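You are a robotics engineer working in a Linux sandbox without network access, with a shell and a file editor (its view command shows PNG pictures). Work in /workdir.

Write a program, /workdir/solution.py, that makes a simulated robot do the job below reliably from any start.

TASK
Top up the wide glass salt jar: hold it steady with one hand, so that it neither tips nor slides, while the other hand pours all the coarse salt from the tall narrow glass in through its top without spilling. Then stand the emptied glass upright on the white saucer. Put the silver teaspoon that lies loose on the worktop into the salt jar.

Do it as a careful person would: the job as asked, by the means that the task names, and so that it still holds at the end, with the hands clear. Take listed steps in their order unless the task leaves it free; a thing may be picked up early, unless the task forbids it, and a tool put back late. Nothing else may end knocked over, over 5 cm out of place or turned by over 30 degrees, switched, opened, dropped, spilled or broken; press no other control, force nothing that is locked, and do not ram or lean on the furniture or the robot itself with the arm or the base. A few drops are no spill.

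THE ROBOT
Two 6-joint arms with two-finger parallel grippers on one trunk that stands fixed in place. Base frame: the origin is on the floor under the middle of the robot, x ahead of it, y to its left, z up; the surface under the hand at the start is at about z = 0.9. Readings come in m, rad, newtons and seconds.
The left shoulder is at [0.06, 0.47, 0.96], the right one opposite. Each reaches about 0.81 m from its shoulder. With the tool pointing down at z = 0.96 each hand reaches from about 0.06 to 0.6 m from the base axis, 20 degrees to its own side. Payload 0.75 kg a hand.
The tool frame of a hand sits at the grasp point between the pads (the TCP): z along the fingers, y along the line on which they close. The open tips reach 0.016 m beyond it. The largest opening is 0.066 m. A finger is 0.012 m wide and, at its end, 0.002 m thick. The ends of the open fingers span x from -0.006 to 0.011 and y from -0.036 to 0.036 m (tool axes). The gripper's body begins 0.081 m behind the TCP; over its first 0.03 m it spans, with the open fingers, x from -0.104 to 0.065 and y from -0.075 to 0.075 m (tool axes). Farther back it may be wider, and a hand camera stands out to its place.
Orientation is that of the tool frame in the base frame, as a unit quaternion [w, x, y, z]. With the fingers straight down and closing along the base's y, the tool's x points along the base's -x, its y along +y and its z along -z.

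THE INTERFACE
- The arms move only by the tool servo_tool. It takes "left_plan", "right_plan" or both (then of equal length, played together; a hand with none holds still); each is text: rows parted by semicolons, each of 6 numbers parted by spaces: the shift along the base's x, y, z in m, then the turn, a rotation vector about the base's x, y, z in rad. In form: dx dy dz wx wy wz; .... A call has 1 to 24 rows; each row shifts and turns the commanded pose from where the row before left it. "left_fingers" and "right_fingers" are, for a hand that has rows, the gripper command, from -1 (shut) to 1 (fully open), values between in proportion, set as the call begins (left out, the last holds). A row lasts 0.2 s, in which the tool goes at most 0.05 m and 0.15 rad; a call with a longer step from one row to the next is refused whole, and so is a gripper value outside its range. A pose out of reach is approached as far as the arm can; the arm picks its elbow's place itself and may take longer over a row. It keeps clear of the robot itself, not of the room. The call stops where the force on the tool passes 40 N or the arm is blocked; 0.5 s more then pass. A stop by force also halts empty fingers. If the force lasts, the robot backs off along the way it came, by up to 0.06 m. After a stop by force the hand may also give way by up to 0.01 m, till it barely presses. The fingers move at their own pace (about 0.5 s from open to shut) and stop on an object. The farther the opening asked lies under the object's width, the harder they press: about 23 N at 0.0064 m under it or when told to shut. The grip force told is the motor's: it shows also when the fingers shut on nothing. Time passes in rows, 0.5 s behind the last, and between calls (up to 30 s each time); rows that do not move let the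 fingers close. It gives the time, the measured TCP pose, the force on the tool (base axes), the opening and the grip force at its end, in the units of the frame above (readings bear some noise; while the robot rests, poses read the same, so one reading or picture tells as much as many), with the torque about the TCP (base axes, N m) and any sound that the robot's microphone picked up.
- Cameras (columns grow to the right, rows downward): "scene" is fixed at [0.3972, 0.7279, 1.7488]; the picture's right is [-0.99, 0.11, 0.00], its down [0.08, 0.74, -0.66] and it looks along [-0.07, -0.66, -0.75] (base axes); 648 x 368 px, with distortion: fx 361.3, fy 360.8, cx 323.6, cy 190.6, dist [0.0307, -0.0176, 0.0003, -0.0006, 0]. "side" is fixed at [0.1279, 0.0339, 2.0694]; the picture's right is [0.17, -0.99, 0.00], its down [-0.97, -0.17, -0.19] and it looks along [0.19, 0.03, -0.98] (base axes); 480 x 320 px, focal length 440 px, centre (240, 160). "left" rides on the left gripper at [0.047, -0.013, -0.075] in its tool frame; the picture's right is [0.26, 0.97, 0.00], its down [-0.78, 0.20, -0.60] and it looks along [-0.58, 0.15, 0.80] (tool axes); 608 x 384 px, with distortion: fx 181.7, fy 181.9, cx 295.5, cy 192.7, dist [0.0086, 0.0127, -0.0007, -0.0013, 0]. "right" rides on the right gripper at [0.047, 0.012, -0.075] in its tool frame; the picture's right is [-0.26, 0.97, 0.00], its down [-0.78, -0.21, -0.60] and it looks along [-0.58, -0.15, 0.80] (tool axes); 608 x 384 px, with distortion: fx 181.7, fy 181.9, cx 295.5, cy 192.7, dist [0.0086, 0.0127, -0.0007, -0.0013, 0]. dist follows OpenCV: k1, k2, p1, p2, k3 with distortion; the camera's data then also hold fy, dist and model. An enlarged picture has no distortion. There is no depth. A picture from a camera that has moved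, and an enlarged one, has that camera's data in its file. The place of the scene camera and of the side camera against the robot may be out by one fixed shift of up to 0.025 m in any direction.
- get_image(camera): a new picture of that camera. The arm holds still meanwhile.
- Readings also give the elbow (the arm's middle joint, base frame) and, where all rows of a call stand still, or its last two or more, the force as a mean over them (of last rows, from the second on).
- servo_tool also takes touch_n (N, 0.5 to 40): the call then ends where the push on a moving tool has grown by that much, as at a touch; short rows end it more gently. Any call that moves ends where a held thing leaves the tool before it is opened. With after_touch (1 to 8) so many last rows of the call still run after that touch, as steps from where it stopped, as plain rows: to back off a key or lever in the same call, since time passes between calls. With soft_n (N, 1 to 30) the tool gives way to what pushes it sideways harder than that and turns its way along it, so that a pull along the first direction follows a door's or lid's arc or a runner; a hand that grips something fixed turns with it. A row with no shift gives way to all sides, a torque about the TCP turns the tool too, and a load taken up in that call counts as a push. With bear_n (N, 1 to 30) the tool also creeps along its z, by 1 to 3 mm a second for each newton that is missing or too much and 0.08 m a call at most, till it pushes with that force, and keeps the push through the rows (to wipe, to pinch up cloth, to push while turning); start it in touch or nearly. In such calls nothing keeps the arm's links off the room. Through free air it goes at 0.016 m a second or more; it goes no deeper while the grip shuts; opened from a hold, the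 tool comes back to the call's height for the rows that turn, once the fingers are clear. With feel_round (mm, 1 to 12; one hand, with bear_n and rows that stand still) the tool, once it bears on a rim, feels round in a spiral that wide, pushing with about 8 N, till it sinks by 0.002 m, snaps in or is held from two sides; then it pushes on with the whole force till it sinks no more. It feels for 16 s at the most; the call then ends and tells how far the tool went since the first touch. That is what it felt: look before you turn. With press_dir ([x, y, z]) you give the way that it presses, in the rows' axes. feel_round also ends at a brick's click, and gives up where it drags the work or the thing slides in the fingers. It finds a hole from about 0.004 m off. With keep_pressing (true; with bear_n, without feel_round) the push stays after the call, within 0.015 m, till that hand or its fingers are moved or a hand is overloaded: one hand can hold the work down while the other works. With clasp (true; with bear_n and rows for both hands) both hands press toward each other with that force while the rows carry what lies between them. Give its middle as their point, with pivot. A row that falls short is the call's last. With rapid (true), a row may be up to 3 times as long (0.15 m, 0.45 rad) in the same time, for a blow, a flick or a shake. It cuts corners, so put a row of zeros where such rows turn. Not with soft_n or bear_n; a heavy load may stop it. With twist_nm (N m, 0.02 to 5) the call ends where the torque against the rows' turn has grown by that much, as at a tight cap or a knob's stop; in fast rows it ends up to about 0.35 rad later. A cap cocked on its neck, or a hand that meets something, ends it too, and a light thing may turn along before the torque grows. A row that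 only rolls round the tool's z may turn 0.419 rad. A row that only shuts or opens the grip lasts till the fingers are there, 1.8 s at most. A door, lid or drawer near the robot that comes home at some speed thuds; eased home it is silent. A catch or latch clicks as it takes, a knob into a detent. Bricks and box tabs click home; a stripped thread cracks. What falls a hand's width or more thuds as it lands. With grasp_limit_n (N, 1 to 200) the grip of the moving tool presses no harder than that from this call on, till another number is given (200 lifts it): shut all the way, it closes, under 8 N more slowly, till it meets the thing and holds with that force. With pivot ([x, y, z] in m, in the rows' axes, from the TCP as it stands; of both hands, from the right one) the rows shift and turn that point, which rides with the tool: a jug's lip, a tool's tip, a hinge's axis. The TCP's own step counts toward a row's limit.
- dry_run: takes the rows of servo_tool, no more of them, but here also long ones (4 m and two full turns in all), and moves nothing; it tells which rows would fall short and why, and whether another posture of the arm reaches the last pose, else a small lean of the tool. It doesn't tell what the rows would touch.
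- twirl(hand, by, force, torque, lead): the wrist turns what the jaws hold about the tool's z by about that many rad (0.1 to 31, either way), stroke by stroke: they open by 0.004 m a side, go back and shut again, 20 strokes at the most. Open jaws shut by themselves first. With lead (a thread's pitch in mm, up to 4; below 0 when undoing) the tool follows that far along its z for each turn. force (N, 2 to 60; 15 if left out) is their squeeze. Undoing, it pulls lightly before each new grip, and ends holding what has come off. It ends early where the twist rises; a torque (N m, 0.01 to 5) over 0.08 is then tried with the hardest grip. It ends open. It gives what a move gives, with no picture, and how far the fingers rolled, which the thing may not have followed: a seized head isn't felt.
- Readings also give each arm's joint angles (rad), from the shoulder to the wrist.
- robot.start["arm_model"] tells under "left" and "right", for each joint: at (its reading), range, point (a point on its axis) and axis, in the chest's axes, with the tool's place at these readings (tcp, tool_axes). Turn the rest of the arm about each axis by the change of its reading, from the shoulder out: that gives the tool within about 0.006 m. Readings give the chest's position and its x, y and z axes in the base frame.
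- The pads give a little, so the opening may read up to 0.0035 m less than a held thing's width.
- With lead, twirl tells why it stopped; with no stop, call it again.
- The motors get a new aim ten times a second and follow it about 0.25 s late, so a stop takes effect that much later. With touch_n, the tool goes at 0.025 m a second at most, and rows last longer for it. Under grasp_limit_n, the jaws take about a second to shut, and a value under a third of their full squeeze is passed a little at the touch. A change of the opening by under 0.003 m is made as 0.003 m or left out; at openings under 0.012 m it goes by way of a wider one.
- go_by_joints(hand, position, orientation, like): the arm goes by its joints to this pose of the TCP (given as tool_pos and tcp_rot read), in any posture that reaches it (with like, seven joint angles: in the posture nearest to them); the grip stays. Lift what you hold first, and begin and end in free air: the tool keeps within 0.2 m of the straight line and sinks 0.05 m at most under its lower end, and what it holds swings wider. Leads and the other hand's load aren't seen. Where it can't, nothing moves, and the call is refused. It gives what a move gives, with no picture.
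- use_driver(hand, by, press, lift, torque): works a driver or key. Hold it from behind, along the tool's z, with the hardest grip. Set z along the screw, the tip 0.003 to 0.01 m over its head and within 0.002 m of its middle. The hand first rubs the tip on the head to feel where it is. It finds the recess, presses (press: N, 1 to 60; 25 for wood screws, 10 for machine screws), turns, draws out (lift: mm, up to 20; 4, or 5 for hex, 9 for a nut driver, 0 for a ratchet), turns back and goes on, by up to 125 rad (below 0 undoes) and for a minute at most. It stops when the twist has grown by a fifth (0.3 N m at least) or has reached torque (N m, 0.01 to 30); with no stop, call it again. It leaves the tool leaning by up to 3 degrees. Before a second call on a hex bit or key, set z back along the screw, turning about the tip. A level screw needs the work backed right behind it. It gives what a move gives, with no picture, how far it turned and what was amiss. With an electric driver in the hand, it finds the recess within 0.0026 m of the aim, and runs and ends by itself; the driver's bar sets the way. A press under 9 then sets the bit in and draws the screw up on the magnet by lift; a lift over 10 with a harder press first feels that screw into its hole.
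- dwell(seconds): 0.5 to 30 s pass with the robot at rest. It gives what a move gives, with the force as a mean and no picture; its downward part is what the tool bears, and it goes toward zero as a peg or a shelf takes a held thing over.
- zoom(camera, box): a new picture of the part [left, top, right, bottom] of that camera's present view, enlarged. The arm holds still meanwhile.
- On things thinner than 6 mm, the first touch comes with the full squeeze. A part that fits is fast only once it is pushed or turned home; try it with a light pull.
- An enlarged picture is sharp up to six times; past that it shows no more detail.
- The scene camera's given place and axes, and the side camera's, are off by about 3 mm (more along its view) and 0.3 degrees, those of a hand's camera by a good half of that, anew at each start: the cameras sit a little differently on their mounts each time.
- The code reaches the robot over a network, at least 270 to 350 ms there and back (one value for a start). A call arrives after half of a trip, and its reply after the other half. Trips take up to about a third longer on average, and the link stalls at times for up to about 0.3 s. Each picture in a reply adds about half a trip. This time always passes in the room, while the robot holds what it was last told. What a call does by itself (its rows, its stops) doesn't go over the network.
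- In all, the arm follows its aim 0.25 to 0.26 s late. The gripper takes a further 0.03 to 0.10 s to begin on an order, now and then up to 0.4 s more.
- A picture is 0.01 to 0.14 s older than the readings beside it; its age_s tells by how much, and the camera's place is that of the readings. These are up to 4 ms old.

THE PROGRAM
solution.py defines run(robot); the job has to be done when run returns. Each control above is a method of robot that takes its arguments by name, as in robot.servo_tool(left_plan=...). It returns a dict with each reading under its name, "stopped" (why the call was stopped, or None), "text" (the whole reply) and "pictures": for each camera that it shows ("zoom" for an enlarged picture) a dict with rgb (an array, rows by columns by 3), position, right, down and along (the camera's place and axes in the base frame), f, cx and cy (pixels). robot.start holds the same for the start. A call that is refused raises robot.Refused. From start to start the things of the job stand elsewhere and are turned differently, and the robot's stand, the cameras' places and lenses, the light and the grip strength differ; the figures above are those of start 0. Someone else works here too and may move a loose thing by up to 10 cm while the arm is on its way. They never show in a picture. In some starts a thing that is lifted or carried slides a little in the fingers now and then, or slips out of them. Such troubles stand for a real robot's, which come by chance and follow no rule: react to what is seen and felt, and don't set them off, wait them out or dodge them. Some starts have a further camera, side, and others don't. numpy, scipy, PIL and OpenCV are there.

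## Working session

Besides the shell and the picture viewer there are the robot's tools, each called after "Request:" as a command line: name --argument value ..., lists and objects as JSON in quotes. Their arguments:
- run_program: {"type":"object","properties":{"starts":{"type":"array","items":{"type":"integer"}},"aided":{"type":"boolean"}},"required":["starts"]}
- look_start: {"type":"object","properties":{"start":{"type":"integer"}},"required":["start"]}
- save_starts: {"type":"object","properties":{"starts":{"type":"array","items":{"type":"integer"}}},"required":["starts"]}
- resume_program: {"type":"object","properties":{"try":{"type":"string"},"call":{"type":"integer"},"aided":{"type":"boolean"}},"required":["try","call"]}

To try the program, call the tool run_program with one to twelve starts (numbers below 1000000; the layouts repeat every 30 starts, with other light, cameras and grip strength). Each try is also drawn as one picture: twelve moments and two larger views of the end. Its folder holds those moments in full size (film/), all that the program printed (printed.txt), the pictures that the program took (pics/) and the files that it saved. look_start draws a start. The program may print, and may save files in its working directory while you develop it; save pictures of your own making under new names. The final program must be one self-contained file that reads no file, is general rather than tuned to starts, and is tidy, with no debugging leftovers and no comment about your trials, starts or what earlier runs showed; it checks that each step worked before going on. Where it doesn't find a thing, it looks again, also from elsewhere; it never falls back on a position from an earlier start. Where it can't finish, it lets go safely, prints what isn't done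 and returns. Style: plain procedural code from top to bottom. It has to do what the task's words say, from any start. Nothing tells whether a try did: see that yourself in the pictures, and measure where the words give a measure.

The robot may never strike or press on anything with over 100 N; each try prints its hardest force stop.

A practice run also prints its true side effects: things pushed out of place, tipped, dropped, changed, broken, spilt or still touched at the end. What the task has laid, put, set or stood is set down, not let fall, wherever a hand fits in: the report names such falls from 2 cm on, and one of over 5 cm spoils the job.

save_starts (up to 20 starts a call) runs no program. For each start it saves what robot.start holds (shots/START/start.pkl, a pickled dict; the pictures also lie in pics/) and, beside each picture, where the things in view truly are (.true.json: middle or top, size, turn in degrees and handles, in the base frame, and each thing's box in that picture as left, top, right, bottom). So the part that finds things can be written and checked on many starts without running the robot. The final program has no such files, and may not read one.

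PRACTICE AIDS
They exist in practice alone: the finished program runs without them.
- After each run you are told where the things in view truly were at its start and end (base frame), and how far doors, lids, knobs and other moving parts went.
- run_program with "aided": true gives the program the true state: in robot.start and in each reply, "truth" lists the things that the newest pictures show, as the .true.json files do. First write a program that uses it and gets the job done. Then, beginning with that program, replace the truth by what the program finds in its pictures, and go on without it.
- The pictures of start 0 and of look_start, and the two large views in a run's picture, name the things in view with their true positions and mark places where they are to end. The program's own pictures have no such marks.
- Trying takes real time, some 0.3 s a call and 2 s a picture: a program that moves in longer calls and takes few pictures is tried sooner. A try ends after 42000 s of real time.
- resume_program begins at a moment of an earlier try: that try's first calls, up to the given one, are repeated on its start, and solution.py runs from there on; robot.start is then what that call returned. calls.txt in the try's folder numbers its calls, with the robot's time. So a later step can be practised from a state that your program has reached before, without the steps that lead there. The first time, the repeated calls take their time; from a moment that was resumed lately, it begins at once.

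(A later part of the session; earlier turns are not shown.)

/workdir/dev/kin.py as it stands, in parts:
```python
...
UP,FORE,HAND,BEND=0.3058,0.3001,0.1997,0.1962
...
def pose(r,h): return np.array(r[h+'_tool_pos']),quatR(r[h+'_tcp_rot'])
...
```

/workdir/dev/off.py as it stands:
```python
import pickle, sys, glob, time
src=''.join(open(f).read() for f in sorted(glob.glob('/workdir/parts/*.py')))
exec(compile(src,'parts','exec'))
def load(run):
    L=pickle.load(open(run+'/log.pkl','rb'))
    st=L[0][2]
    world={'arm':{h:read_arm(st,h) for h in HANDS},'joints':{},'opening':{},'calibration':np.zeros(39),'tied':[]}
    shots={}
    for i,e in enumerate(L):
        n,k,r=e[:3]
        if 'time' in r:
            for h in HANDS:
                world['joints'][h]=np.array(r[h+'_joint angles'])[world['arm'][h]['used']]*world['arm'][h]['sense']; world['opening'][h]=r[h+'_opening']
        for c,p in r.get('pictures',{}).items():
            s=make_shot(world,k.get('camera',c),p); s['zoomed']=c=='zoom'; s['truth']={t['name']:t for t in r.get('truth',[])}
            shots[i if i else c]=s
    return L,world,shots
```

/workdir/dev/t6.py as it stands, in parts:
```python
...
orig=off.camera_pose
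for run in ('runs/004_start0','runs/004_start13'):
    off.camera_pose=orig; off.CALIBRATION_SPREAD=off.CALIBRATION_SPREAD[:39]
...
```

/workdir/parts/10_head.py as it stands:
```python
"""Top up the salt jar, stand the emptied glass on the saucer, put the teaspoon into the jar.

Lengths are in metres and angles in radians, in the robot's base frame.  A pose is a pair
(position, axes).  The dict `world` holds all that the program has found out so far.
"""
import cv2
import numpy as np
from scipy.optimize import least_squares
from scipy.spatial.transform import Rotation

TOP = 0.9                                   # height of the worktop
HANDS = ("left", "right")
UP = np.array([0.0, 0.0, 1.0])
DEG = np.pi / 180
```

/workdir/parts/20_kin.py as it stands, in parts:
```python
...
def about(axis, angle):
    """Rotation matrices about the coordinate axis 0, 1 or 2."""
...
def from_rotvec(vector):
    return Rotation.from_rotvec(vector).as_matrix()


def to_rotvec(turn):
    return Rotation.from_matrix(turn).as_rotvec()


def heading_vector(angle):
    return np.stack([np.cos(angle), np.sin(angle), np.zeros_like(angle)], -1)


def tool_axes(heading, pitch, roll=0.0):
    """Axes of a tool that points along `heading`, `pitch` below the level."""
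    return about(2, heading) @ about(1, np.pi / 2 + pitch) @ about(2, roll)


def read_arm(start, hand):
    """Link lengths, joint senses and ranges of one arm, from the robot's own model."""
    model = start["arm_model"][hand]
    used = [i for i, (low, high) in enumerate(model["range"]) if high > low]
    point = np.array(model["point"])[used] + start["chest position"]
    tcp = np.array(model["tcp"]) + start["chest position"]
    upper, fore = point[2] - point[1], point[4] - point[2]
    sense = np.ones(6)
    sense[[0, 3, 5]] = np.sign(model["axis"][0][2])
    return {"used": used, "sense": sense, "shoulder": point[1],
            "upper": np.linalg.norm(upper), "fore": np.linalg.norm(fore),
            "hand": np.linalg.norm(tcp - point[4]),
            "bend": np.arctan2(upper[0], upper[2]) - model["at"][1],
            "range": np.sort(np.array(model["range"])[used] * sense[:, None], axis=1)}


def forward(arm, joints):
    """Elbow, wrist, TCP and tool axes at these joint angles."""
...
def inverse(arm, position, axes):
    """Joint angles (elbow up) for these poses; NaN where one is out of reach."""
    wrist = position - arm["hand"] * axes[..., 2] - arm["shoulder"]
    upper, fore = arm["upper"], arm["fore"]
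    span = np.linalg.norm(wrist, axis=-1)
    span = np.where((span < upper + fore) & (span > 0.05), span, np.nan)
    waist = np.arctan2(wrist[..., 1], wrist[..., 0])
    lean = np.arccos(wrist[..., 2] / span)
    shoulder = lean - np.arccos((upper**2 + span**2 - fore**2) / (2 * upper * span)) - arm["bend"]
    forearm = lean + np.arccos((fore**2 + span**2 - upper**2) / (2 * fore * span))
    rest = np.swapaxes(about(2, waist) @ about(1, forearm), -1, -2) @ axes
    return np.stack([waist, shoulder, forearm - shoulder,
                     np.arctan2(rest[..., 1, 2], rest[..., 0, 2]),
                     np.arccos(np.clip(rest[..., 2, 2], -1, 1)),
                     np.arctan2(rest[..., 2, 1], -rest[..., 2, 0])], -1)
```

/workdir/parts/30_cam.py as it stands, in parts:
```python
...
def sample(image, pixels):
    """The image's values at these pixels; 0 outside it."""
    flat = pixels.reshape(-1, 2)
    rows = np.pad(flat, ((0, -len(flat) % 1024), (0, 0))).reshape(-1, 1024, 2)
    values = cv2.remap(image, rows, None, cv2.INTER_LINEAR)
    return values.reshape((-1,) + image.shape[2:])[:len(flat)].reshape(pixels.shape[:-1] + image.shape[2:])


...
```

```bash
cd /workdir && df -h . | tail -1; ls runs/005_start6 runs/005_start6/pics | head -40; head -12 runs/005_start6/calls.txt | cut -c1-200; cat > dev/t8.py <<'E'
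from off import *
np.set_printoptions(precision=1,suppress=True,linewidth=200)
for run in ('runs/004_start0','runs/004_start13'):
    L,world,shots=load(run)
    print(L[0][2]['arm_model']['right']['range'])
    prev={}
    for n,k,r,cmd in L:
        if 'time' not in r: continue
        for h in HANDS:
            arm=world['arm'][h]
            q=np.array(r[h+'_joint angles'])[arm['used']]*arm['sense']
            if h in prev and (h+'_plan' in k or n=='dwell') and h=='right':
                c=inverse(arm,cmd[h][0],cmd[h][1])
                print(n[:5],h,'dq',(q-prev[h])*1000,'slack',(c-q)*1000,'fk',(forward(arm,q)[2]-r[h+'_tool_pos'])*1000)
            prev[h]=q
E
cd dev && sed -i 's#runs/004#../runs/004#g' t8.py && python3 t8.py | head -70
```

```text
/dev/vda        252G  1.7G   80G   3% /
runs/005_start6:
cal.pkl
calls.txt
film
film.png
log.pkl
pics
printed.txt
solution.py

runs/005_start6/pics:
000_left.json
000_left.png
000_right.json
000_right.png
000_scene.json
000_scene.png
000_side.json
000_side.png
001_zoom.json
001_zoom.png
002_zoom.json
002_zoom.png
003_zoom.json
003_zoom.png
004_zoom.json
004_zoom.png
005_zoom.json
005_zoom.png
006_zoom.json
006_zoom.png
008_left.json
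008_left.png
010_right.json
010_right.png
012_left.json
012_left.png
013_right.json
013_right.png
016_left.json
1 0.2 s zoom
2 0.7 s zoom
3 1.1 s zoom
4 1.6 s zoom
5 2.1 s zoom
6 2.6 s zoom
7 4.7 s servo_tool
8 5.0 s get_image
9 5.5 s get_image
10 8.2 s servo_tool
11 8.5 s get_image
12 9.0 s get_image
[[-3.05433, 3.05433], [-1.81514, 1.22173], [0.0, 0.0], [0.03491, 3.10669], [-3.05433, 3.05433], [-1.8326, 2.19911], [-3.05433, 3.05433]]
servo right dq [2. 0. 0. 0. 1. 0.] slack [-0.8 -0.4  0.2 -0.1 -2.2  0.5] fk [-0.1  0.2 -0. ]
servo right dq [0. 0. 0. 0. 0. 0.] slack [-0.8 -0.4  0.2 -0.1 -2.2  0.5] fk [-0.1  0.2 -0. ]
servo right dq [0. 0. 0. 0. 0. 0.] slack [-0.8 -0.4  0.2 -0.1 -2.2  0.5] fk [-0.1  0.2 -0. ]
servo right dq [-3.  0.  0.  4.  0.  0.] slack [ 3.  -3.3 -3.3 -2.  -1.8  0. ] fk [-0.   0.1 -0.1]
servo right dq [ 392.  192.  -46.   -4. -146.  391.] slack [  3.5  10.3 -16.    2.   -2.7   1.5] fk [ 0.3 -0.2 -0.3]
servo right dq [  67.  442. -562.   -1.  115.   63.] slack [ -2.6  13.  -28.5   3.   12.1  -0.6] fk [-0.4  0.5  0.2]
servo right dq [ -56. -409.  538.   -2. -113.  -54.] slack [ -7.5 -22.7   8.    5.   -4.7  -7.5] fk [-0.   0.3  0.2]
servo right dq [   -7.    -3.     9.     7.    -4. -1048.] slack [ -0.5 -19.7  -1.   -2.   -0.7  -6.7] fk [-0.3  0.3 -0.3]
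servo right dq [   7.   -2.    0.  -14.    4. 2086.] slack [ -7.5 -17.7  -1.   12.   -4.7   1.7] fk [-0.1  0.3 -0. ]
servo right dq [   69.  -147.   185.   120.  -372. -1756.] slack [ -2.4 -18.5   0.6   1.3  -3.1  -3.3] fk [-0.1  0.1  0.2]
servo right dq [ 131.  236. -206.   -5. -220.  116.] slack [  3.4   6.1 -16.2  -4.2  -3.9   4.6] fk [-0.3  0.2 -0.3]
servo right dq [-197.   47.   10.  499.   82. -875.] slack [ -1.    6.5 -16.4   1.3   4.8  -2.2] fk [-0.1 -0.1  0.1]
servo right dq [-176.    0.  306.  281. -257. -305.] slack [ -5.1 -34.4  11.4   5.5 -11.1  -4.8] fk [-0.2  0.6 -0.2]
servo right dq [ -56.  -16.  113.  276.  -24. -955.] slack [  0.8 -23.9   4.2   3.4  -8.3  -3.2] fk [0.3 0.2 0.8]
servo right dq [  -2.    0.    0.  -19.    7. -719.] slack [   2.8  -23.9    4.2   22.4  -15.3 6126.3] fk [ 0.2 -0.2  0.1]
servo right dq [  49.  -10.  -98. -252.   14. 1803.] slack [   3.9   -8.4   -3.6    0.5   -8.1 -133.8] fk [ 0.5 -0.2  0.3]
servo right dq [ 194.  -87.  123. -813. -131. 1232.] slack [   7.2  -17.3    8.   -16.6   -2.5 -112.1] fk [ 0.2 -0.  -0.2]
servo right dq [ 166.  -39. -105. -393.  169.  827.] slack [   1.1  -22.4  -16.8   -5.8    9.4 -121.2] fk [-0.3  0.2 -0.4]
servo right dq [ 188.    2.   50. -469.   72.  711.] slack [  -0.4    6.7    7.6   -6.5    0.6 -119.8] fk [0.4 0.2 0.2]
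servo right dq [-368.  -10. -368.  784.  649. -992.] slack [  -5.5    6.3  -11.     3.     6.3 -132.5] fk [ 0.2 -0.1 -0.4]
servo right dq [-393. -178.   40.    5.  157. -394.] slack [  -5.   -21.3    7.7   -2.    -3.8 -131. ] fk [ 0.1 -0.   0.2]
[[-3.05433, 3.05433], [-1.81514, 1.22173], [0.0, 0.0], [0.03491, 3.10669], [-3.05433, 3.05433], [-1.8326, 2.19911], [-3.05433, 3.05433]]
servo right dq [ 2.  0. -2. -4.  0.  1.] slack [-2.8 -0.1  0.6  4.1  0.2  0.8] fk [ 0.   0.1 -0.1]
servo right dq [0. 0. 0. 0. 0. 0.] slack [-2.8 -0.1  0.6  4.1  0.2  0.8] fk [ 0.   0.1 -0.1]
servo right dq [0. 0. 0. 0. 0. 0.] slack [-2.8 -0.1  0.6  4.1  0.2  0.8] fk [-0.1  0.1 -0.1]
servo right dq [0. 0. 0. 0. 0. 0.] slack [-2.4 -3.  -1.9  2.  -0.4 -3.4] fk [-0.1  0.1 -0.1]
servo right dq [ 389.  190.  -45.   -5. -145.  388.] slack [  1.2  12.4 -15.4   7.   -2.4   1.2] fk [-0.2  0.   0.3]
servo right dq [  61.  445. -561.    0.  113.   58.] slack [  1.2  12.2 -29.2   7.   14.6   4.2] fk [ 0.3 -0.5  0.4]
servo right dq [ -51. -410.  541.    0. -115.  -49.] slack [ -8.8 -22.6   4.6   7.   -0.4  -7.8] fk [ 0.2 -0.1  0. ]
servo right dq [  -10.    -3.     6.    10.     0. -1051.] slack [  1.2 -19.6  -1.4  -3.   -0.4  -4. ] fk [ 0.1 -0.2 -0.6]
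servo right dq [   9.   -4.    0.  -15.    7. 2086.] slack [ -7.8 -15.6  -1.4  12.   -7.4   4.4] fk [-0.3 -0.1  0. ]
servo right dq [   68.  -145.   183.   120.  -373. -1753.] slack [ -1.7 -18.3   2.1   1.4  -4.8  -3.5] fk [-0.1 -0.   0.5]
servo right dq [ 132.  231. -196.   -7. -227.  116.] slack [  3.2  11.3 -24.8  -2.1   1.5   4.5] fk [-0.  -0.1 -0.1]
servo right dq [-200.   52.    6.  506.   85. -880.] slack [  1.9   6.6 -21.   -3.8   7.2   2.9] fk [-0.1  0.3 -0.7]
servo right dq [-180.   -5.  310.  280. -256. -309.] slack [  1.8 -29.3   2.8   1.3  -9.8   4.5] fk [0.4 0.  0.1]
servo right dq [ -52.  -12.  102.  272.  -20. -951.] slack [  3.8 -22.8   6.7   3.1 -11.    2.2] fk [ 0.3  0.  -0.8]
servo right dq [   1.   -2.    1.  -19.    2. -711.] slack [   2.8  -20.8    5.7   22.1  -13.  6123.7] fk [0.  0.1 0.5]
servo right dq [  46.   -7.  -90. -245.   18. 1791.] slack [   6.8   -8.3  -10.2   -6.7   -9.8 -124.5] fk [-0.6  0.2 -0.4]
servo right dq [ 197.  -91.  123. -823. -137. 1245.] slack [   6.9  -13.2    1.6  -13.4    1.8 -116.4] fk [-0.   0.5  0.5]
servo right dq [ 164.  -38. -115. -386.  178.  818.] slack [   2.7  -19.3  -13.2   -9.6    4.6 -116.7] fk [ 0.2  0.6 -0.1]
servo right dq [ 190.    2.   60. -477.   63.  721.] slack [  -0.8    9.7    1.2   -2.3    4.6 -125.4] fk [-0.1  0.4 -0.1]
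servo right dq [-370.   -4. -383.  791.  660. -998.] slack [  -3.8    3.4   -2.4   -0.    -0.4 -131.8] fk [ 0.6 -0.2 -0.5]
servo right dq [-391. -178.   48.    5.  147. -391.] slack [  -5.4  -24.     8.1   -5.    -0.4 -133.4] fk [-0.1 -0.1 -0.2]
```

```bash
cd /workdir && cat > parts/50_room.py <<'E'


# ---------------------------------------------------------------- room for the arms

JAR_RADIUS, JAR_HEIGHT, JAR_WALL = 0.062, 0.119, 0.004
GLASS_RADIUS, GLASS_FOOT, GLASS_HEIGHT = 0.031, 0.026, 0.125
SAUCER_RADIUS, SAUCER_HEIGHT, SAUCER_WELL = 0.062, 0.014, 0.009
SPOON_LENGTH = 0.135
OPEN = 0.066
CLUTTER_HEIGHT = 0.15                       # assumed for whatever else stands on the worktop
HEADROOM = 0.5                              # under the wall cupboards

# Standing things as tubes: inner radius, outer radius, height.
TUBES = {"jar": (JAR_RADIUS - JAR_WALL, JAR_RADIUS, JAR_HEIGHT), "glass": (0, GLASS_RADIUS, GLASS_HEIGHT),
         "saucer": (0, SAUCER_RADIUS, SAUCER_HEIGHT)}

# Bodies as balls (x, y, z, radius) in the tool's frame; a finger's y counts from its pad.
FINGER = np.array([[0.002, 0.003, 0.011, 0.005], [-0.005, 0.005, 0, 0.006], [0.007, 0.005, 0, 0.006],
                   [-0.010, 0.008, -0.015, 0.008], [0.009, 0.008, -0.015, 0.008],
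                   [-0.014, 0.011, -0.030, 0.011], [0.009, 0.011, -0.030, 0.011],
                   [-0.019, 0.014, -0.048, 0.014], [0.011, 0.014, -0.048, 0.014], [-0.005, 0.012, -0.068, 0.02]])
PALM = np.array([[-0.005, y, -0.088, 0.022] for y in np.linspace(-0.06, 0.06, 5)]
                + [[0.048, 0, -0.084, 0.021], [0.025, 0, -0.1, 0.02], [-0.01, 0, -0.116, 0.035],
                   [-0.055, 0, -0.12, 0.025], [-0.086, 0, -0.114, 0.032],
                   [0, 0, -0.155, 0.035], [0, 0, -0.2, 0.04]])
NO_LOAD = np.zeros((0, 4))


def carry_points(pose, points):
    """Points given in the frame of each pose, in the frame that the poses are given in."""
    return pose[0][..., None, :] + points @ np.swapaxes(pose[1], -1, -2)


def arm_balls(arm, joints, opening, load=NO_LOAD):
    """Centres and radii of the balls that make up an arm: first the fingers, then its load."""
    elbow, wrist, tcp, axes = forward(arm, joints)
    finger = FINGER + [0, opening / 2, 0, 0]
    rigid = np.vstack([finger, finger * [1, -1, 1, 1], load, PALM])
    links = [start[..., None, :] + np.linspace(0, 0.8, 5)[:, None] * (end - start)[..., None, :]
             for start, end in ((elbow, wrist), (elbow, arm["shoulder"]))]
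    return (np.concatenate([carry_points((tcp, axes), rigid[:, :3])] + links, -2).astype(np.float32),
            np.r_[rigid[:, 3], [0.045] * 10].astype(np.float32))


def ball_gaps(centres, others, other_radii):
    """Distance from each centre to the nearest of some other balls."""
    gaps = np.full(centres.shape[:-1], np.inf, np.float32)
    for radius in np.unique(other_radii):
        nearest = cKDTree(others[..., other_radii == radius, :].reshape(-1, 3))
        gaps = np.minimum(gaps, nearest.query(np.nan_to_num(centres), distance_upper_bound=0.15)[0] - radius)
    return gaps


def clearance(world, hand, joints, opening, load=NO_LOAD, touching=(), other=None):
    """Least gap between an arm and the room.  Fingers and load may come near what is named in `touching`.

    The other arm counts where it is now, unless `other` gives its balls.
    """
    centres, radii = arm_balls(world["arm"][hand], joints, opening, load)
    x, y, height = centres[..., 0], centres[..., 1], centres[..., 2] - TOP
    cells = (centres[..., 1::-1] - PLAN[0, 0, 1::-1]) / np.float32(CELL)
    beside = np.minimum(0.2 - sample(world["clutter"], np.nan_to_num(cells)), 0.2)
    gaps = {"worktop": height,
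            "cupboards": np.maximum(HEADROOM - height, 0.5 - x),
            "clutter": np.maximum(beside, height - CLUTTER_HEIGHT) / 4 + radii * 0.75 + 0.012}
    for name, (inner, outer, top) in TUBES.items():
        if name in world["things"]:
            apart = np.hypot(x - world["things"][name][0], y - world["things"][name][1])
            gaps[name] = np.hypot(np.maximum(np.maximum(apart - outer, inner - apart), 0), np.maximum(height - top, 0))
    if other is None:
        twin = HANDS[1 - HANDS.index(hand)]
        other = arm_balls(world["arm"][twin], true_joints(world, twin), world["opening"][twin], world["load"][twin])
    gaps["arm"] = ball_gaps(centres, *other) - 0.008
    for name in touching:
        if name in gaps:
            gaps[name][..., :2 * len(FINGER) + len(load)] = 1
    return (np.min(list(gaps.values()), 0) - radii).min(-1)


def strain(world, hand, joints):
    """Cost of postures: below 1 while well away from joint limits, full stretch and a straight wrist."""
    arm = world["arm"][hand]
    spare = np.minimum(joints - arm["range"][:, 0], arm["range"][:, 1] - joints).min(-1)
    return (np.exp((0.18 - spare) / 0.04) + np.exp((0.38 - joints[..., 2] + arm["bend"]) / 0.07)
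            + np.exp((0.3 - joints[..., 4]) / 0.06))


def effort(world, hand, joints, opening, margin=0.008, **details):
    """Cost of postures from strain and from gaps narrower than `margin`; large where out of reach."""
    cost = np.full(joints.shape[:-1], 1e4)
    fair = strain(world, hand, joints) < 1e3
    if fair.any():
        tight = (margin - clearance(world, hand, joints[fair], opening, **details)) / (0.5 * margin)
        cost[fair] = strain(world, hand, joints[fair]) + np.where(tight < 3, np.exp(np.minimum(tight, 3)), 7 * tight)
    return cost
E
cat > parts/45_move.py <<'E'


# ---------------------------------------------------------------- moving

FRICTION = np.array([0.003, 0.014, 0.011, 0.003, 0.005, 0.003])    # how far each joint trails its aim
SAG = np.array([0, -0.007, -0.007, 0, 0, 0])                       # and how far its weight pulls it off


def take_readings(world, reply):
    for hand in HANDS:
        arm = world["arm"][hand]
        world["joints"][hand] = np.array(reply[hand + "_joint angles"])[arm["used"]] * arm["sense"]
        world["opening"][hand] = reply[hand + "_opening"]


def true_joints(world, hand):
    return world["joints"][hand] + world["calibration"][OFFSETS[hand]]


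def tool_pose(world, hand):
    return forward(world["arm"][hand], true_joints(world, hand))[2:]


def steps_between(arm, joints):
    """Shift and turn of the tool from each posture to the next."""
    _, _, tcp, axes = forward(arm, joints)
    return np.hstack([np.diff(tcp, axis=0), to_rotvec(axes[1:] @ np.swapaxes(axes[:-1], -1, -2))])


def rows_needed(steps):
    return np.maximum(np.linalg.norm(steps[:, :3], axis=1) / 0.045, np.linalg.norm(steps[:, 3:], axis=1) / 0.14)


def play_rows(robot, world, hand, rows, **options):
    """Send rows to the servo, in as many calls as it takes; False if one was cut short."""
    for part in np.array_split(rows, -(-len(rows) // 24)):
        plan = "; ".join(" ".join(f"{value:.6f}" for value in row) for row in part)
        reply = robot.servo_tool(**{hand + "_plan": plan}, **options)
        take_readings(world, reply)
        if reply["stopped"] or "out of reach" in reply["text"]:
            world["aim"][hand] = world["joints"][hand]
            return False
    return True


def follow(robot, world, hand, path, pace=0.7):
    """Move through a list of true postures, leading each joint by its friction; False if stopped."""
    arm = world["arm"][hand]
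    path = np.vstack([world["joints"][hand], path - world["calibration"][OFFSETS[hand]]])
    length = np.maximum(rows_needed(steps_between(arm, path)), np.abs(np.diff(path, axis=0)).max(1) / 0.2)
    along = np.r_[0, np.cumsum(length + 1e-6)]
    count = int(np.ceil(along[-1] / pace)) + 2
    speeds = np.minimum(np.minimum(np.arange(count), np.arange(count)[::-1]) + 1, 3)
    marks = np.r_[0, np.cumsum(speeds)] * along[-1] / speeds.sum()
    path = np.array([np.interp(marks, along, joint) for joint in path.T]).T
    aims, lead, sag = [world["aim"][hand]], world["aim"][hand] - path[0], world["sag"][hand]
    for before, after in zip(path, path[1:]):
        lead = np.clip(lead + 6 * (after - before), np.minimum(lead, sag - FRICTION), np.maximum(lead, sag + FRICTION))
        aims.append(after + lead)
    steps = steps_between(arm, np.array(aims))
    parts = np.maximum(np.ceil(rows_needed(steps)), 1).astype(int)
    world["aim"][hand] = aims[-1]
    if not play_rows(robot, world, hand, np.repeat(steps / parts[:, None], parts, axis=0)):
        return False
    led = np.abs(lead - sag) > 0.99 * FRICTION
    learnt = aims[-1] - world["joints"][hand] - FRICTION * np.sign(lead - sag)
    world["sag"][hand] = np.where(led, np.clip(learnt, SAG - 0.025, SAG + 0.025), sag)
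    return True


def settle(robot, world, hand, pose, within=0.0015):
    """Take out what is left between the tool and a pose close by."""
    for _ in range(4):
        if np.linalg.norm(tool_pose(world, hand)[0] - pose[0]) < within:
            break
        if not follow(robot, world, hand, inverse(world["arm"][hand], *pose)):
            return False
    return True


def straight_path(world, hand, start, goal, count=12):
    """Postures along the straight line between two poses."""
    share = np.linspace(0, 1, count + 1)[1:, None]
    return inverse(world["arm"][hand], start[0] + share * (goal[0] - start[0]),
                   from_rotvec(share * to_rotvec(goal[1] @ start[1].T)) @ start[1])


def go_straight(robot, world, hand, pose, pace=0.35, within=0.0015):
    """Move the tool in a straight line; False if that is out of reach or the arm was stopped."""
    path = straight_path(world, hand, tool_pose(world, hand), pose)
    return bool(np.isfinite(path).all() and follow(robot, world, hand, path, pace)
                and settle(robot, world, hand, pose, within))


def set_fingers(robot, world, hand, opening, force=200):
    options = {hand + "_fingers": float(np.clip(2 * opening / OPEN - 1, -1, 1)), "grasp_limit_n": force}
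    play_rows(robot, world, hand, np.zeros((1, 6)), **options)
    return world["opening"][hand]


def find_route(world, hand, start, goal, postures, spread, **details):
    """A smooth and clear path between two settings, which `postures` turns into joint angles; or None."""
    share = np.linspace(0, 1, 26)[:, None]
    blend = np.hstack([(1 - share)**3, 3 * share * (1 - share)**2, 3 * share**2 * (1 - share), share**3])
    best = np.array([start, (2 * start + goal) / 3, (start + 2 * goal) / 3, goal])
    random = np.random.default_rng(0)
    for scale in (1, 1, 0.6, 0.3, 0.15):
        curves = best + (scale * spread * random.normal(size=(60, 4, len(start))) * np.linspace(0, 1, 60)[:, None, None]
                         * np.array([0, 1, 1, 0])[:, None])
        paths = postures(blend @ curves)
        cost = effort(world, hand, paths, world["opening"][hand], 0.02, load=world["load"][hand], **details)
        steps = np.nan_to_num(np.linalg.norm(np.diff(paths, axis=1) * [1, 1, 1, 0.4, 0.4, 0.3], axis=-1), nan=1)
        total = (steps * (1 + cost[:, 1:] + cost[:, :-1])).sum(1) + 1e3 * (steps > 0.3).sum(1)
        best, path, worst = curves[total.argmin()], paths[total.argmin()], cost[total.argmin()]
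    if total.min() < 1e3 and worst.max() < max(6, 1.2 * worst[[0, -1]].max()):
        return path


def travel(robot, world, hand, joints):
    """Take a hand to a posture by any clear way; False if there is none or the arm was stopped."""
    path = find_route(world, hand, true_joints(world, hand), joints, lambda settings: settings,
                      np.array([0.3, 0.5, 0.5, 0.3, 0.5, 0.2]))
    return path is not None and follow(robot, world, hand, path)
E
mv parts/45_move.py parts/55_move.py
sed -i 's/^from scipy.optimize import least_squares/from scipy.spatial import cKDTree/' parts/10_head.py
cat > dev/layouts.py <<'E'
import pickle, json, glob, numpy as np
NAMES={'salt jar':'jar','beer glass':'glass','saucer':'saucer','long teaspoon':'spoon'}
def layout(s):
    T={}
    for f in glob.glob(f'/workdir/shots/{s}/pics/*.true.json'):
        for t in json.load(open(f))['things']:
            if t['name'] in NAMES: T[NAMES[t['name']]]=np.array(t['centre'][:2]+([np.radians(t['yaw'])] if t['name']=='long teaspoon' else []))
    return T
if __name__=='__main__':
    for s in range(30):
        T=layout(s); R=np.array([0.06,-0.47]); Lf=np.array([0.06,0.47])
        print(s,{k:v.round(2).tolist() for k,v in T.items()},'R-jar %.2f R-glass %.2f R-saucer %.2f L-jar %.2f'%tuple(np.linalg.norm(T[k]-b) if k in T else 0 for k,b in (('jar',R),('glass',R),('saucer',R),('jar',Lf))))
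E
python3 dev/layouts.py
```

```text
0 {'jar': [0.34, 0.02], 'glass': [0.54, -0.02], 'saucer': [0.52, -0.16], 'spoon': [0.55, 0.36, -2.18]} R-jar 0.57 R-glass 0.65 R-saucer 0.56 L-jar 0.53
1 {'jar': [0.34, 0.17], 'glass': [0.5, -0.25], 'saucer': [0.3, -0.28], 'spoon': [0.38, 0.36, -1.1]} R-jar 0.70 R-glass 0.49 R-saucer 0.30 L-jar 0.41
2 {'jar': [0.52, 0.17], 'glass': [0.6, -0.21], 'saucer': [0.37, -0.18], 'spoon': [0.37, 0.29, 1.97]} R-jar 0.79 R-glass 0.60 R-saucer 0.43 L-jar 0.54
3 {'jar': [0.38, 0.12], 'glass': [0.38, -0.04], 'saucer': [0.35, -0.32], 'spoon': [0.4, 0.32, 1.68]} R-jar 0.67 R-glass 0.53 R-saucer 0.32 L-jar 0.48
4 {'jar': [0.5, 0.13], 'glass': [0.42, -0.07], 'saucer': [0.29, -0.31], 'spoon': [0.32, 0.27, -2.37]} R-jar 0.75 R-glass 0.54 R-saucer 0.28 L-jar 0.56
5 {'jar': [0.3, -0.05], 'glass': [0.54, -0.07], 'saucer': [0.41, -0.29], 'spoon': [0.51, 0.16, -0.35]} R-jar 0.48 R-glass 0.63 R-saucer 0.40 L-jar 0.57
6 {'jar': [0.51, -0.0], 'glass': [0.46, -0.2], 'saucer': [0.3, -0.18], 'spoon': [0.29, 0.16, -0.3]} R-jar 0.65 R-glass 0.49 R-saucer 0.38 L-jar 0.65
7 {'jar': [0.45, 0.02], 'glass': [0.64, -0.18], 'saucer': [0.44, -0.41], 'spoon': [0.44, 0.29, 1.47]} R-jar 0.62 R-glass 0.64 R-saucer 0.38 L-jar 0.60
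8 {'jar': [0.29, -0.04], 'glass': [0.57, -0.08], 'saucer': [0.4, -0.3], 'spoon': [0.42, 0.35, -2.13]} R-jar 0.49 R-glass 0.64 R-saucer 0.38 L-jar 0.56
9 {'jar': [0.34, 0.1], 'glass': [0.52, -0.08], 'saucer': [0.34, -0.1], 'spoon': [0.48, 0.25, -0.7]} R-jar 0.63 R-glass 0.60 R-saucer 0.46 L-jar 0.47
10 {'jar': [0.4, 0.04], 'glass': [0.57, -0.14], 'saucer': [0.35, -0.21], 'spoon': [0.4, 0.2, -1.62]} R-jar 0.61 R-glass 0.61 R-saucer 0.39 L-jar 0.55
11 {'jar': [0.38, 0.14], 'glass': [0.54, -0.16], 'saucer': [0.3, -0.07], 'spoon': [0.42, 0.39, -1.59]} R-jar 0.69 R-glass 0.57 R-saucer 0.46 L-jar 0.45
12 {'jar': [0.34, 0.07], 'glass': [0.48, -0.19], 'saucer': [0.34, -0.18], 'spoon': [0.39, 0.42, -0.98]} R-jar 0.61 R-glass 0.51 R-saucer 0.41 L-jar 0.49
13 {'jar': [0.39, 0.01], 'glass': [0.59, -0.25], 'saucer': [0.39, -0.36], 'spoon': [0.5, 0.27, -2.86]} R-jar 0.58 R-glass 0.57 R-saucer 0.35 L-jar 0.57
14 {'jar': [0.52, -0.01], 'glass': [0.56, -0.16], 'saucer': [0.39, -0.2], 'spoon': [0.58, 0.24, -0.24]} R-jar 0.65 R-glass 0.59 R-saucer 0.42 L-jar 0.66
15 {'jar': [0.49, 0.0], 'glass': [0.46, -0.19], 'saucer': [0.39, -0.31], 'spoon': [0.31, 0.34, -0.8]} R-jar 0.64 R-glass 0.49 R-saucer 0.37 L-jar 0.63
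16 {'jar': [0.43, 0.05], 'glass': [0.58, -0.21], 'saucer': [0.45, -0.21], 'spoon': [0.37, 0.2, -0.56]} R-jar 0.64 R-glass 0.58 R-saucer 0.47 L-jar 0.56
17 {'jar': [0.39, 0.0], 'glass': [0.66, -0.24], 'saucer': [0.46, -0.39], 'spoon': [0.37, 0.21, 0.94]} R-jar 0.58 R-glass 0.64 R-saucer 0.41 L-jar 0.57
18 {'jar': [0.48, -0.02], 'glass': [0.49, -0.21], 'saucer': [0.34, -0.3], 'spoon': [0.46, 0.22, 1.27]} R-jar 0.61 R-glass 0.50 R-saucer 0.32 L-jar 0.65
19 {'jar': [0.53, -0.09], 'glass': [0.55, -0.21], 'saucer': [0.36, -0.18], 'spoon': [0.32, 0.22, 1.85]} R-jar 0.61 R-glass 0.55 R-saucer 0.41 L-jar 0.73
20 {'jar': [0.39, 0.18], 'glass': [0.47, -0.08], 'saucer': [0.32, -0.14], 'spoon': [0.53, 0.29, -1.61]} R-jar 0.72 R-glass 0.56 R-saucer 0.42 L-jar 0.44
21 {'jar': [0.42, 0.02], 'glass': [0.38, -0.1], 'saucer': [0.41, -0.37], 'spoon': [0.42, 0.18, 2.69]} R-jar 0.61 R-glass 0.49 R-saucer 0.36 L-jar 0.57
22 {'jar': [0.5, 0.04], 'glass': [0.54, -0.18], 'saucer': [0.37, -0.27], 'spoon': [0.46, 0.24, 0.98]} R-jar 0.67 R-glass 0.56 R-saucer 0.37 L-jar 0.61
23 {'jar': [0.42, -0.08], 'glass': [0.58, -0.14], 'saucer': [0.36, -0.27], 'spoon': [0.46, 0.24, 0.16]} R-jar 0.53 R-glass 0.61 R-saucer 0.36 L-jar 0.65
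24 {'jar': [0.49, 0.06], 'glass': [0.6, -0.25], 'saucer': [0.34, -0.34], 'spoon': [0.39, 0.26, 0.91]} R-jar 0.68 R-glass 0.58 R-saucer 0.31 L-jar 0.60
25 {'jar': [0.39, 0.07], 'glass': [0.51, -0.17], 'saucer': [0.32, -0.16], 'spoon': [0.46, 0.27, 1.17]} R-jar 0.63 R-glass 0.55 R-saucer 0.40 L-jar 0.52
26 {'jar': [0.3, 0.06], 'glass': [0.52, -0.08], 'saucer': [0.32, -0.35], 'spoon': [0.45, 0.3, 2.34]} R-jar 0.58 R-glass 0.60 R-saucer 0.29 L-jar 0.48
27 {'jar': [0.44, 0.22], 'glass': [0.39, -0.07], 'saucer': [0.36, -0.28], 'spoon': [0.32, 0.36, 2.86]} R-jar 0.78 R-glass 0.52 R-saucer 0.35 L-jar 0.45
28 {'jar': [0.48, -0.01], 'glass': [0.59, -0.15], 'saucer': [0.32, -0.32], 'spoon': [0.33, 0.26, 2.23]} R-jar 0.62 R-glass 0.62 R-saucer 0.30 L-jar 0.64
29 {'jar': [0.52, 0.08], 'glass': [0.48, -0.24], 'saucer': [0.3, -0.22], 'spoon': [0.54, 0.24, 0.14]} R-jar 0.72 R-glass 0.48 R-saucer 0.34 L-jar 0.60
```

```bash
cd /workdir && cat > parts/60_plan.py <<'E'


# ---------------------------------------------------------------- planning the pour

GRASP_HEIGHT, GRASP_DEPTH = 0.06, 0.004     # TCP above the glass's foot, and beyond its axis
STAND_OFF = 0.08                            # a hand pauses this far before what it takes
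HEADINGS = np.arange(-90, 150, 7.5) * DEG
NOBODY = (np.full((1, 3), 9.0), np.zeros(1))

# The pour: tilt of the glass, its lip's distance before the jar's axis and height over the jar's rim.
POUR = np.array([[1, 0.088, 0.032], [20, 0.072, 0.042], [40, 0.048, 0.045], [55, 0.032, 0.04], [70, 0.027, 0.03],
                 [85, 0.025, 0.021], [100, 0.024, 0.016], [115, 0.022, 0.015], [130, 0.02, 0.015]]) * [DEG, 1, 1]


def side_grip(pitch):
    """Pose of the glass's foot in the frame of a tool that has taken it from the side."""
    axes = tool_axes(0.0, pitch)
    return -GRASP_HEIGHT * axes[2] - [0, 0, GRASP_DEPTH], axes.T


def glass_balls(grip):
    rings = [np.c_[(radius - size) * heading_vector(np.arange(count) * 2 * np.pi / count) + height * UP, [size] * count]
             for radius, height, size, count in ((GLASS_FOOT, 0.006, 0.008, 6), (0.028, 0.035, 0.028, 1),
                                                 (0.029, 0.07, 0.029, 1), (0.03, 0.096, 0.03, 1),
                                                 (GLASS_RADIUS, 0.119, 0.008, 8))]
    balls = np.vstack(rings)
    return np.c_[carry_points(grip, balls[:, :3]), balls[:, 3]]


def tool_for(grip, place, axes):
    """The tool pose that brings a gripped thing to this pose."""
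    tool = axes @ grip[1].T
    return place - tool @ grip[0], tool


def backed_off(pose, distance):
    distance = np.asarray(distance)[..., None]
    position = pose[0] - distance * pose[1][..., 2]
    return position, np.broadcast_to(pose[1], position.shape + (3,))


def pour_poses(jar, heading, side, dip, stages=POUR):
    """Poses of the glass as it rolls to one side about an axis that dips below `heading`."""
    tilt, back, rise = stages.T[:, :, None]
    roll = side * np.arccos((np.cos(tilt[:, 0]) - np.sin(dip)**2) / np.cos(dip)**2)
    axes = about(2, heading) @ about(1, dip) @ about(0, roll) @ about(1, -dip)
    mouth = axes[..., 2]
    toward = mouth * [1, 1, 0] / np.sin(tilt)
    lip = jar - back * toward + (JAR_HEIGHT + rise) * UP
    return lip - GLASS_RADIUS * (np.cos(tilt) * toward - np.sin(tilt) * UP) - GLASS_HEIGHT * mouth, axes


def posture_distance(one, other):
    return np.nan_to_num((((one - other) * [1, 1, 1, 0.6, 0.5, 0.3])**2).sum(-1), nan=1e4)


def without(world, name):
    return {**world, "things": {key: thing for key, thing in world["things"].items() if key != name}}


def side_approaches(world, grip, foot):
    """Cost and posture, for each of HEADINGS, of the open right hand round a glass that stands at `foot`."""
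    pose = tool_for(grip, foot, about(2, HEADINGS))
    joints = inverse(world["arm"]["right"], *backed_off(pose, np.linspace(0, STAND_OFF, 4)[:, None]))
    cost = effort(without(world, "glass"), "right", joints, OPEN, other=NOBODY).max(0)
    return cost + 3 * posture_distance(joints[0], joints[-1]), joints[0]


def pour_options(world, grip):
    """Ways to pour with this grip, with their cost, the later way to the saucer included."""
    ways = np.stack(np.meshgrid(HEADINGS, [-1, 1], np.array([-15, 0, 15]) * DEG), -1).reshape(-1, 3)
    poses = pour_poses(world["things"]["jar"], *ways.T[:, :, None])
    joints = inverse(world["arm"]["right"], *tool_for(grip, *poses))
    cost = effort(without(world, "glass"), "right", joints, 2 * GLASS_FOOT, load=glass_balls(grip), other=NOBODY).max(1)
    cost += posture_distance(joints[:, 1:], joints[:, :-1]).sum(1)
    standing, at_saucer = side_approaches(world, grip, world["things"]["saucer"] + SAUCER_WELL * UP)
    cost += (standing + 0.2 * posture_distance(joints[:, :1], at_saucer)).min(1)
    return ways, joints, cost


def rim_holds(world):
    """Left-hand poses that pinch the jar's rim: azimuth on the rim, pose, and the way in as postures."""
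    azimuth, sense, pitch, roll = np.stack(np.meshgrid(
        np.arange(24) * 15 * DEG, [-1, 1], np.array([35, 45, 60, 75, 90]) * DEG, [0, np.pi])).reshape(4, -1)
    heading = azimuth + sense * np.pi / 2
    position = (world["things"]["jar"] + (JAR_HEIGHT - 0.004) * UP + (JAR_RADIUS - JAR_WALL) * heading_vector(azimuth)
                + 0.008 * np.cos(pitch)[:, None] * heading_vector(heading))
    axes = tool_axes(heading, pitch, roll)
    joints = inverse(world["arm"]["left"], position + np.array([0, 0.025, 0.05])[:, None, None] * UP, axes)
    cost = effort(world, "left", joints, 0.03, touching=["jar"], other=NOBODY).max(0) + np.cos(pitch)**2
    good = cost < 10
    return position[good], axes[good], joints[:, good], cost[good]


def choose_pour(world, options):
    """Of (cost, grip, way, postures, ...) options the best one that leaves room for a hand on the rim."""
    position, axes, joints, hold_cost = rim_holds(world)
    centres, radii = arm_balls(world["arm"]["left"], joints[0], 0.01)
    best = None
    for option in sorted(options, key=lambda option: option["cost"])[:60 if len(position) else 0]:
        swept = arm_balls(world["arm"]["right"], option["postures"], OPEN, glass_balls(option["grip"]))
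        gap = (ball_gaps(centres, *swept) - radii).min(-1)
        cost = option["cost"] + hold_cost + np.exp((0.02 - gap) / 0.008)
        if cost.min() < (best["cost"] if best else 30):
            best = {**option, "cost": cost.min(), "hold": (position[cost.argmin()], axes[cost.argmin()])}
    return best


def plan_job(world):
    """The best grasp of the glass together with a pour and a hold of the jar that go with it; or None."""
    options = []
    for pitch in np.array([12, 18, 24, 30]) * DEG:
        grip = side_grip(pitch)
        taking, at_glass = side_approaches(world, grip, world["things"]["glass"])
        for way, joints, cost in zip(*pour_options(world, grip)):
            total = cost + taking + 0.3 * posture_distance(joints[0], at_glass)
            options.append({"cost": total.min(), "grip": grip, "heading": HEADINGS[total.argmin()],
                            "way": way, "postures": joints})
    return choose_pour(world, options)
E
python3 - <<'E'
import re
p='/workdir/parts/20_kin.py'
s=open(p).read()
s=s.replace('''    return np.stack([waist, shoulder, forearm - shoulder,
                     np.arctan2(rest[..., 1, 2], rest[..., 0, 2]),
                     np.arccos(np.clip(rest[..., 2, 2], -1, 1)),
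                     np.arctan2(rest[..., 2, 1], -rest[..., 2, 0])], -1)''','''    flip = arm["flip"]
    return np.stack([waist, shoulder, forearm - shoulder,
                     np.arctan2(flip * rest[..., 1, 2], flip * rest[..., 0, 2]),
                     flip * np.arccos(np.clip(rest[..., 2, 2], -1, 1)),
                     np.arctan2(flip * rest[..., 2, 1], -flip * rest[..., 2, 0])], -1)''')
s=s.replace('"sense": sense, "shoulder"','"sense": sense, "flip": 1, "shoulder"')
open(p,'w').write(s)
p='/workdir/parts/50_room.py'
s=open(p).read()
s=s.replace("np.exp((0.3 - joints[..., 4]) / 0.06)","np.exp((0.3 - np.abs(joints[..., 4])) / 0.06)")
open(p,'w').write(s)
E
cat > dev/p1.py <<'E'
from off import *
from layouts import layout
st=pickle.load(open('/workdir/shots/0/start.pkl','rb'))
def mkworld(T):
    w={'arm':{h:read_arm(st,h) for h in HANDS},'joints':{},'opening':{},'calibration':np.zeros(39),'load':{h:NO_LOAD for h in HANDS}}
    take_readings(w,st)
    w['things']={k:np.r_[v[:2],TOP] for k,v in T.items()}
    cl=((PLAN[...,0]>0.69)|((PLAN[...,0]>0.5)&((PLAN[...,1]<-0.33)|(PLAN[...,1]>0.44)))|((PLAN[...,0]>0.3)&(PLAN[...,1]<-0.48)))
    w['clutter']=np.maximum(0.2-cv2.distanceTransform((~cl).astype(np.uint8),cv2.DIST_L2,3)*CELL,0).astype(np.float32)
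    return w
if __name__=='__main__':
  np.set_printoptions(precision=2,suppress=True,linewidth=200)
  for s in range(30):
    w=mkworld(layout(s)); out=[]
    for flip in (1,-1):
        w['arm']['right']['flip']=flip; t=time.time()
        p=plan_job(w)
        if p is None: out.append('None'); continue
        hz=p['hold'][1][:,2]
        out.append('%5.2f pitch %2.0f head %4.0f way %s hold pitch %2.0f'%(p['cost'],np.arcsin(-p['grip'][1][2,2])/DEG,p['heading']/DEG,(p['way']/[DEG,1,DEG]).round(),np.arcsin(-hz[2])/DEG))
    print(s,' | '.join(out),'%.1fs'%(time.time()-t))
E
cd dev && python3 p1.py
```

```text
0  6.73 pitch 24 head   82 way [128.   1.  15.] hold pitch 35 |  6.26 pitch 12 head   45 way [75. -1. 15.] hold pitch 35 1.7s
1  5.62 pitch 18 head  -38 way [30. -1. 15.] hold pitch 35 |  7.80 pitch 18 head  -38 way [60.  1. 15.] hold pitch 35 3.0sTraceback (most recent call last):
  File "/workdir/dev/p1.py", line 17, in <module>
    p=plan_job(w)
  File "parts", line 614, in plan_job
  File "parts", line 597, in choose_pour
  File "parts", line 326, in ball_gaps
  File "scipy/spatial/_ckdtree.pyx", line 560, in scipy.spatial._ckdtree.cKDTree.__init__
ValueError: data must be finite, check for nan or inf values
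```

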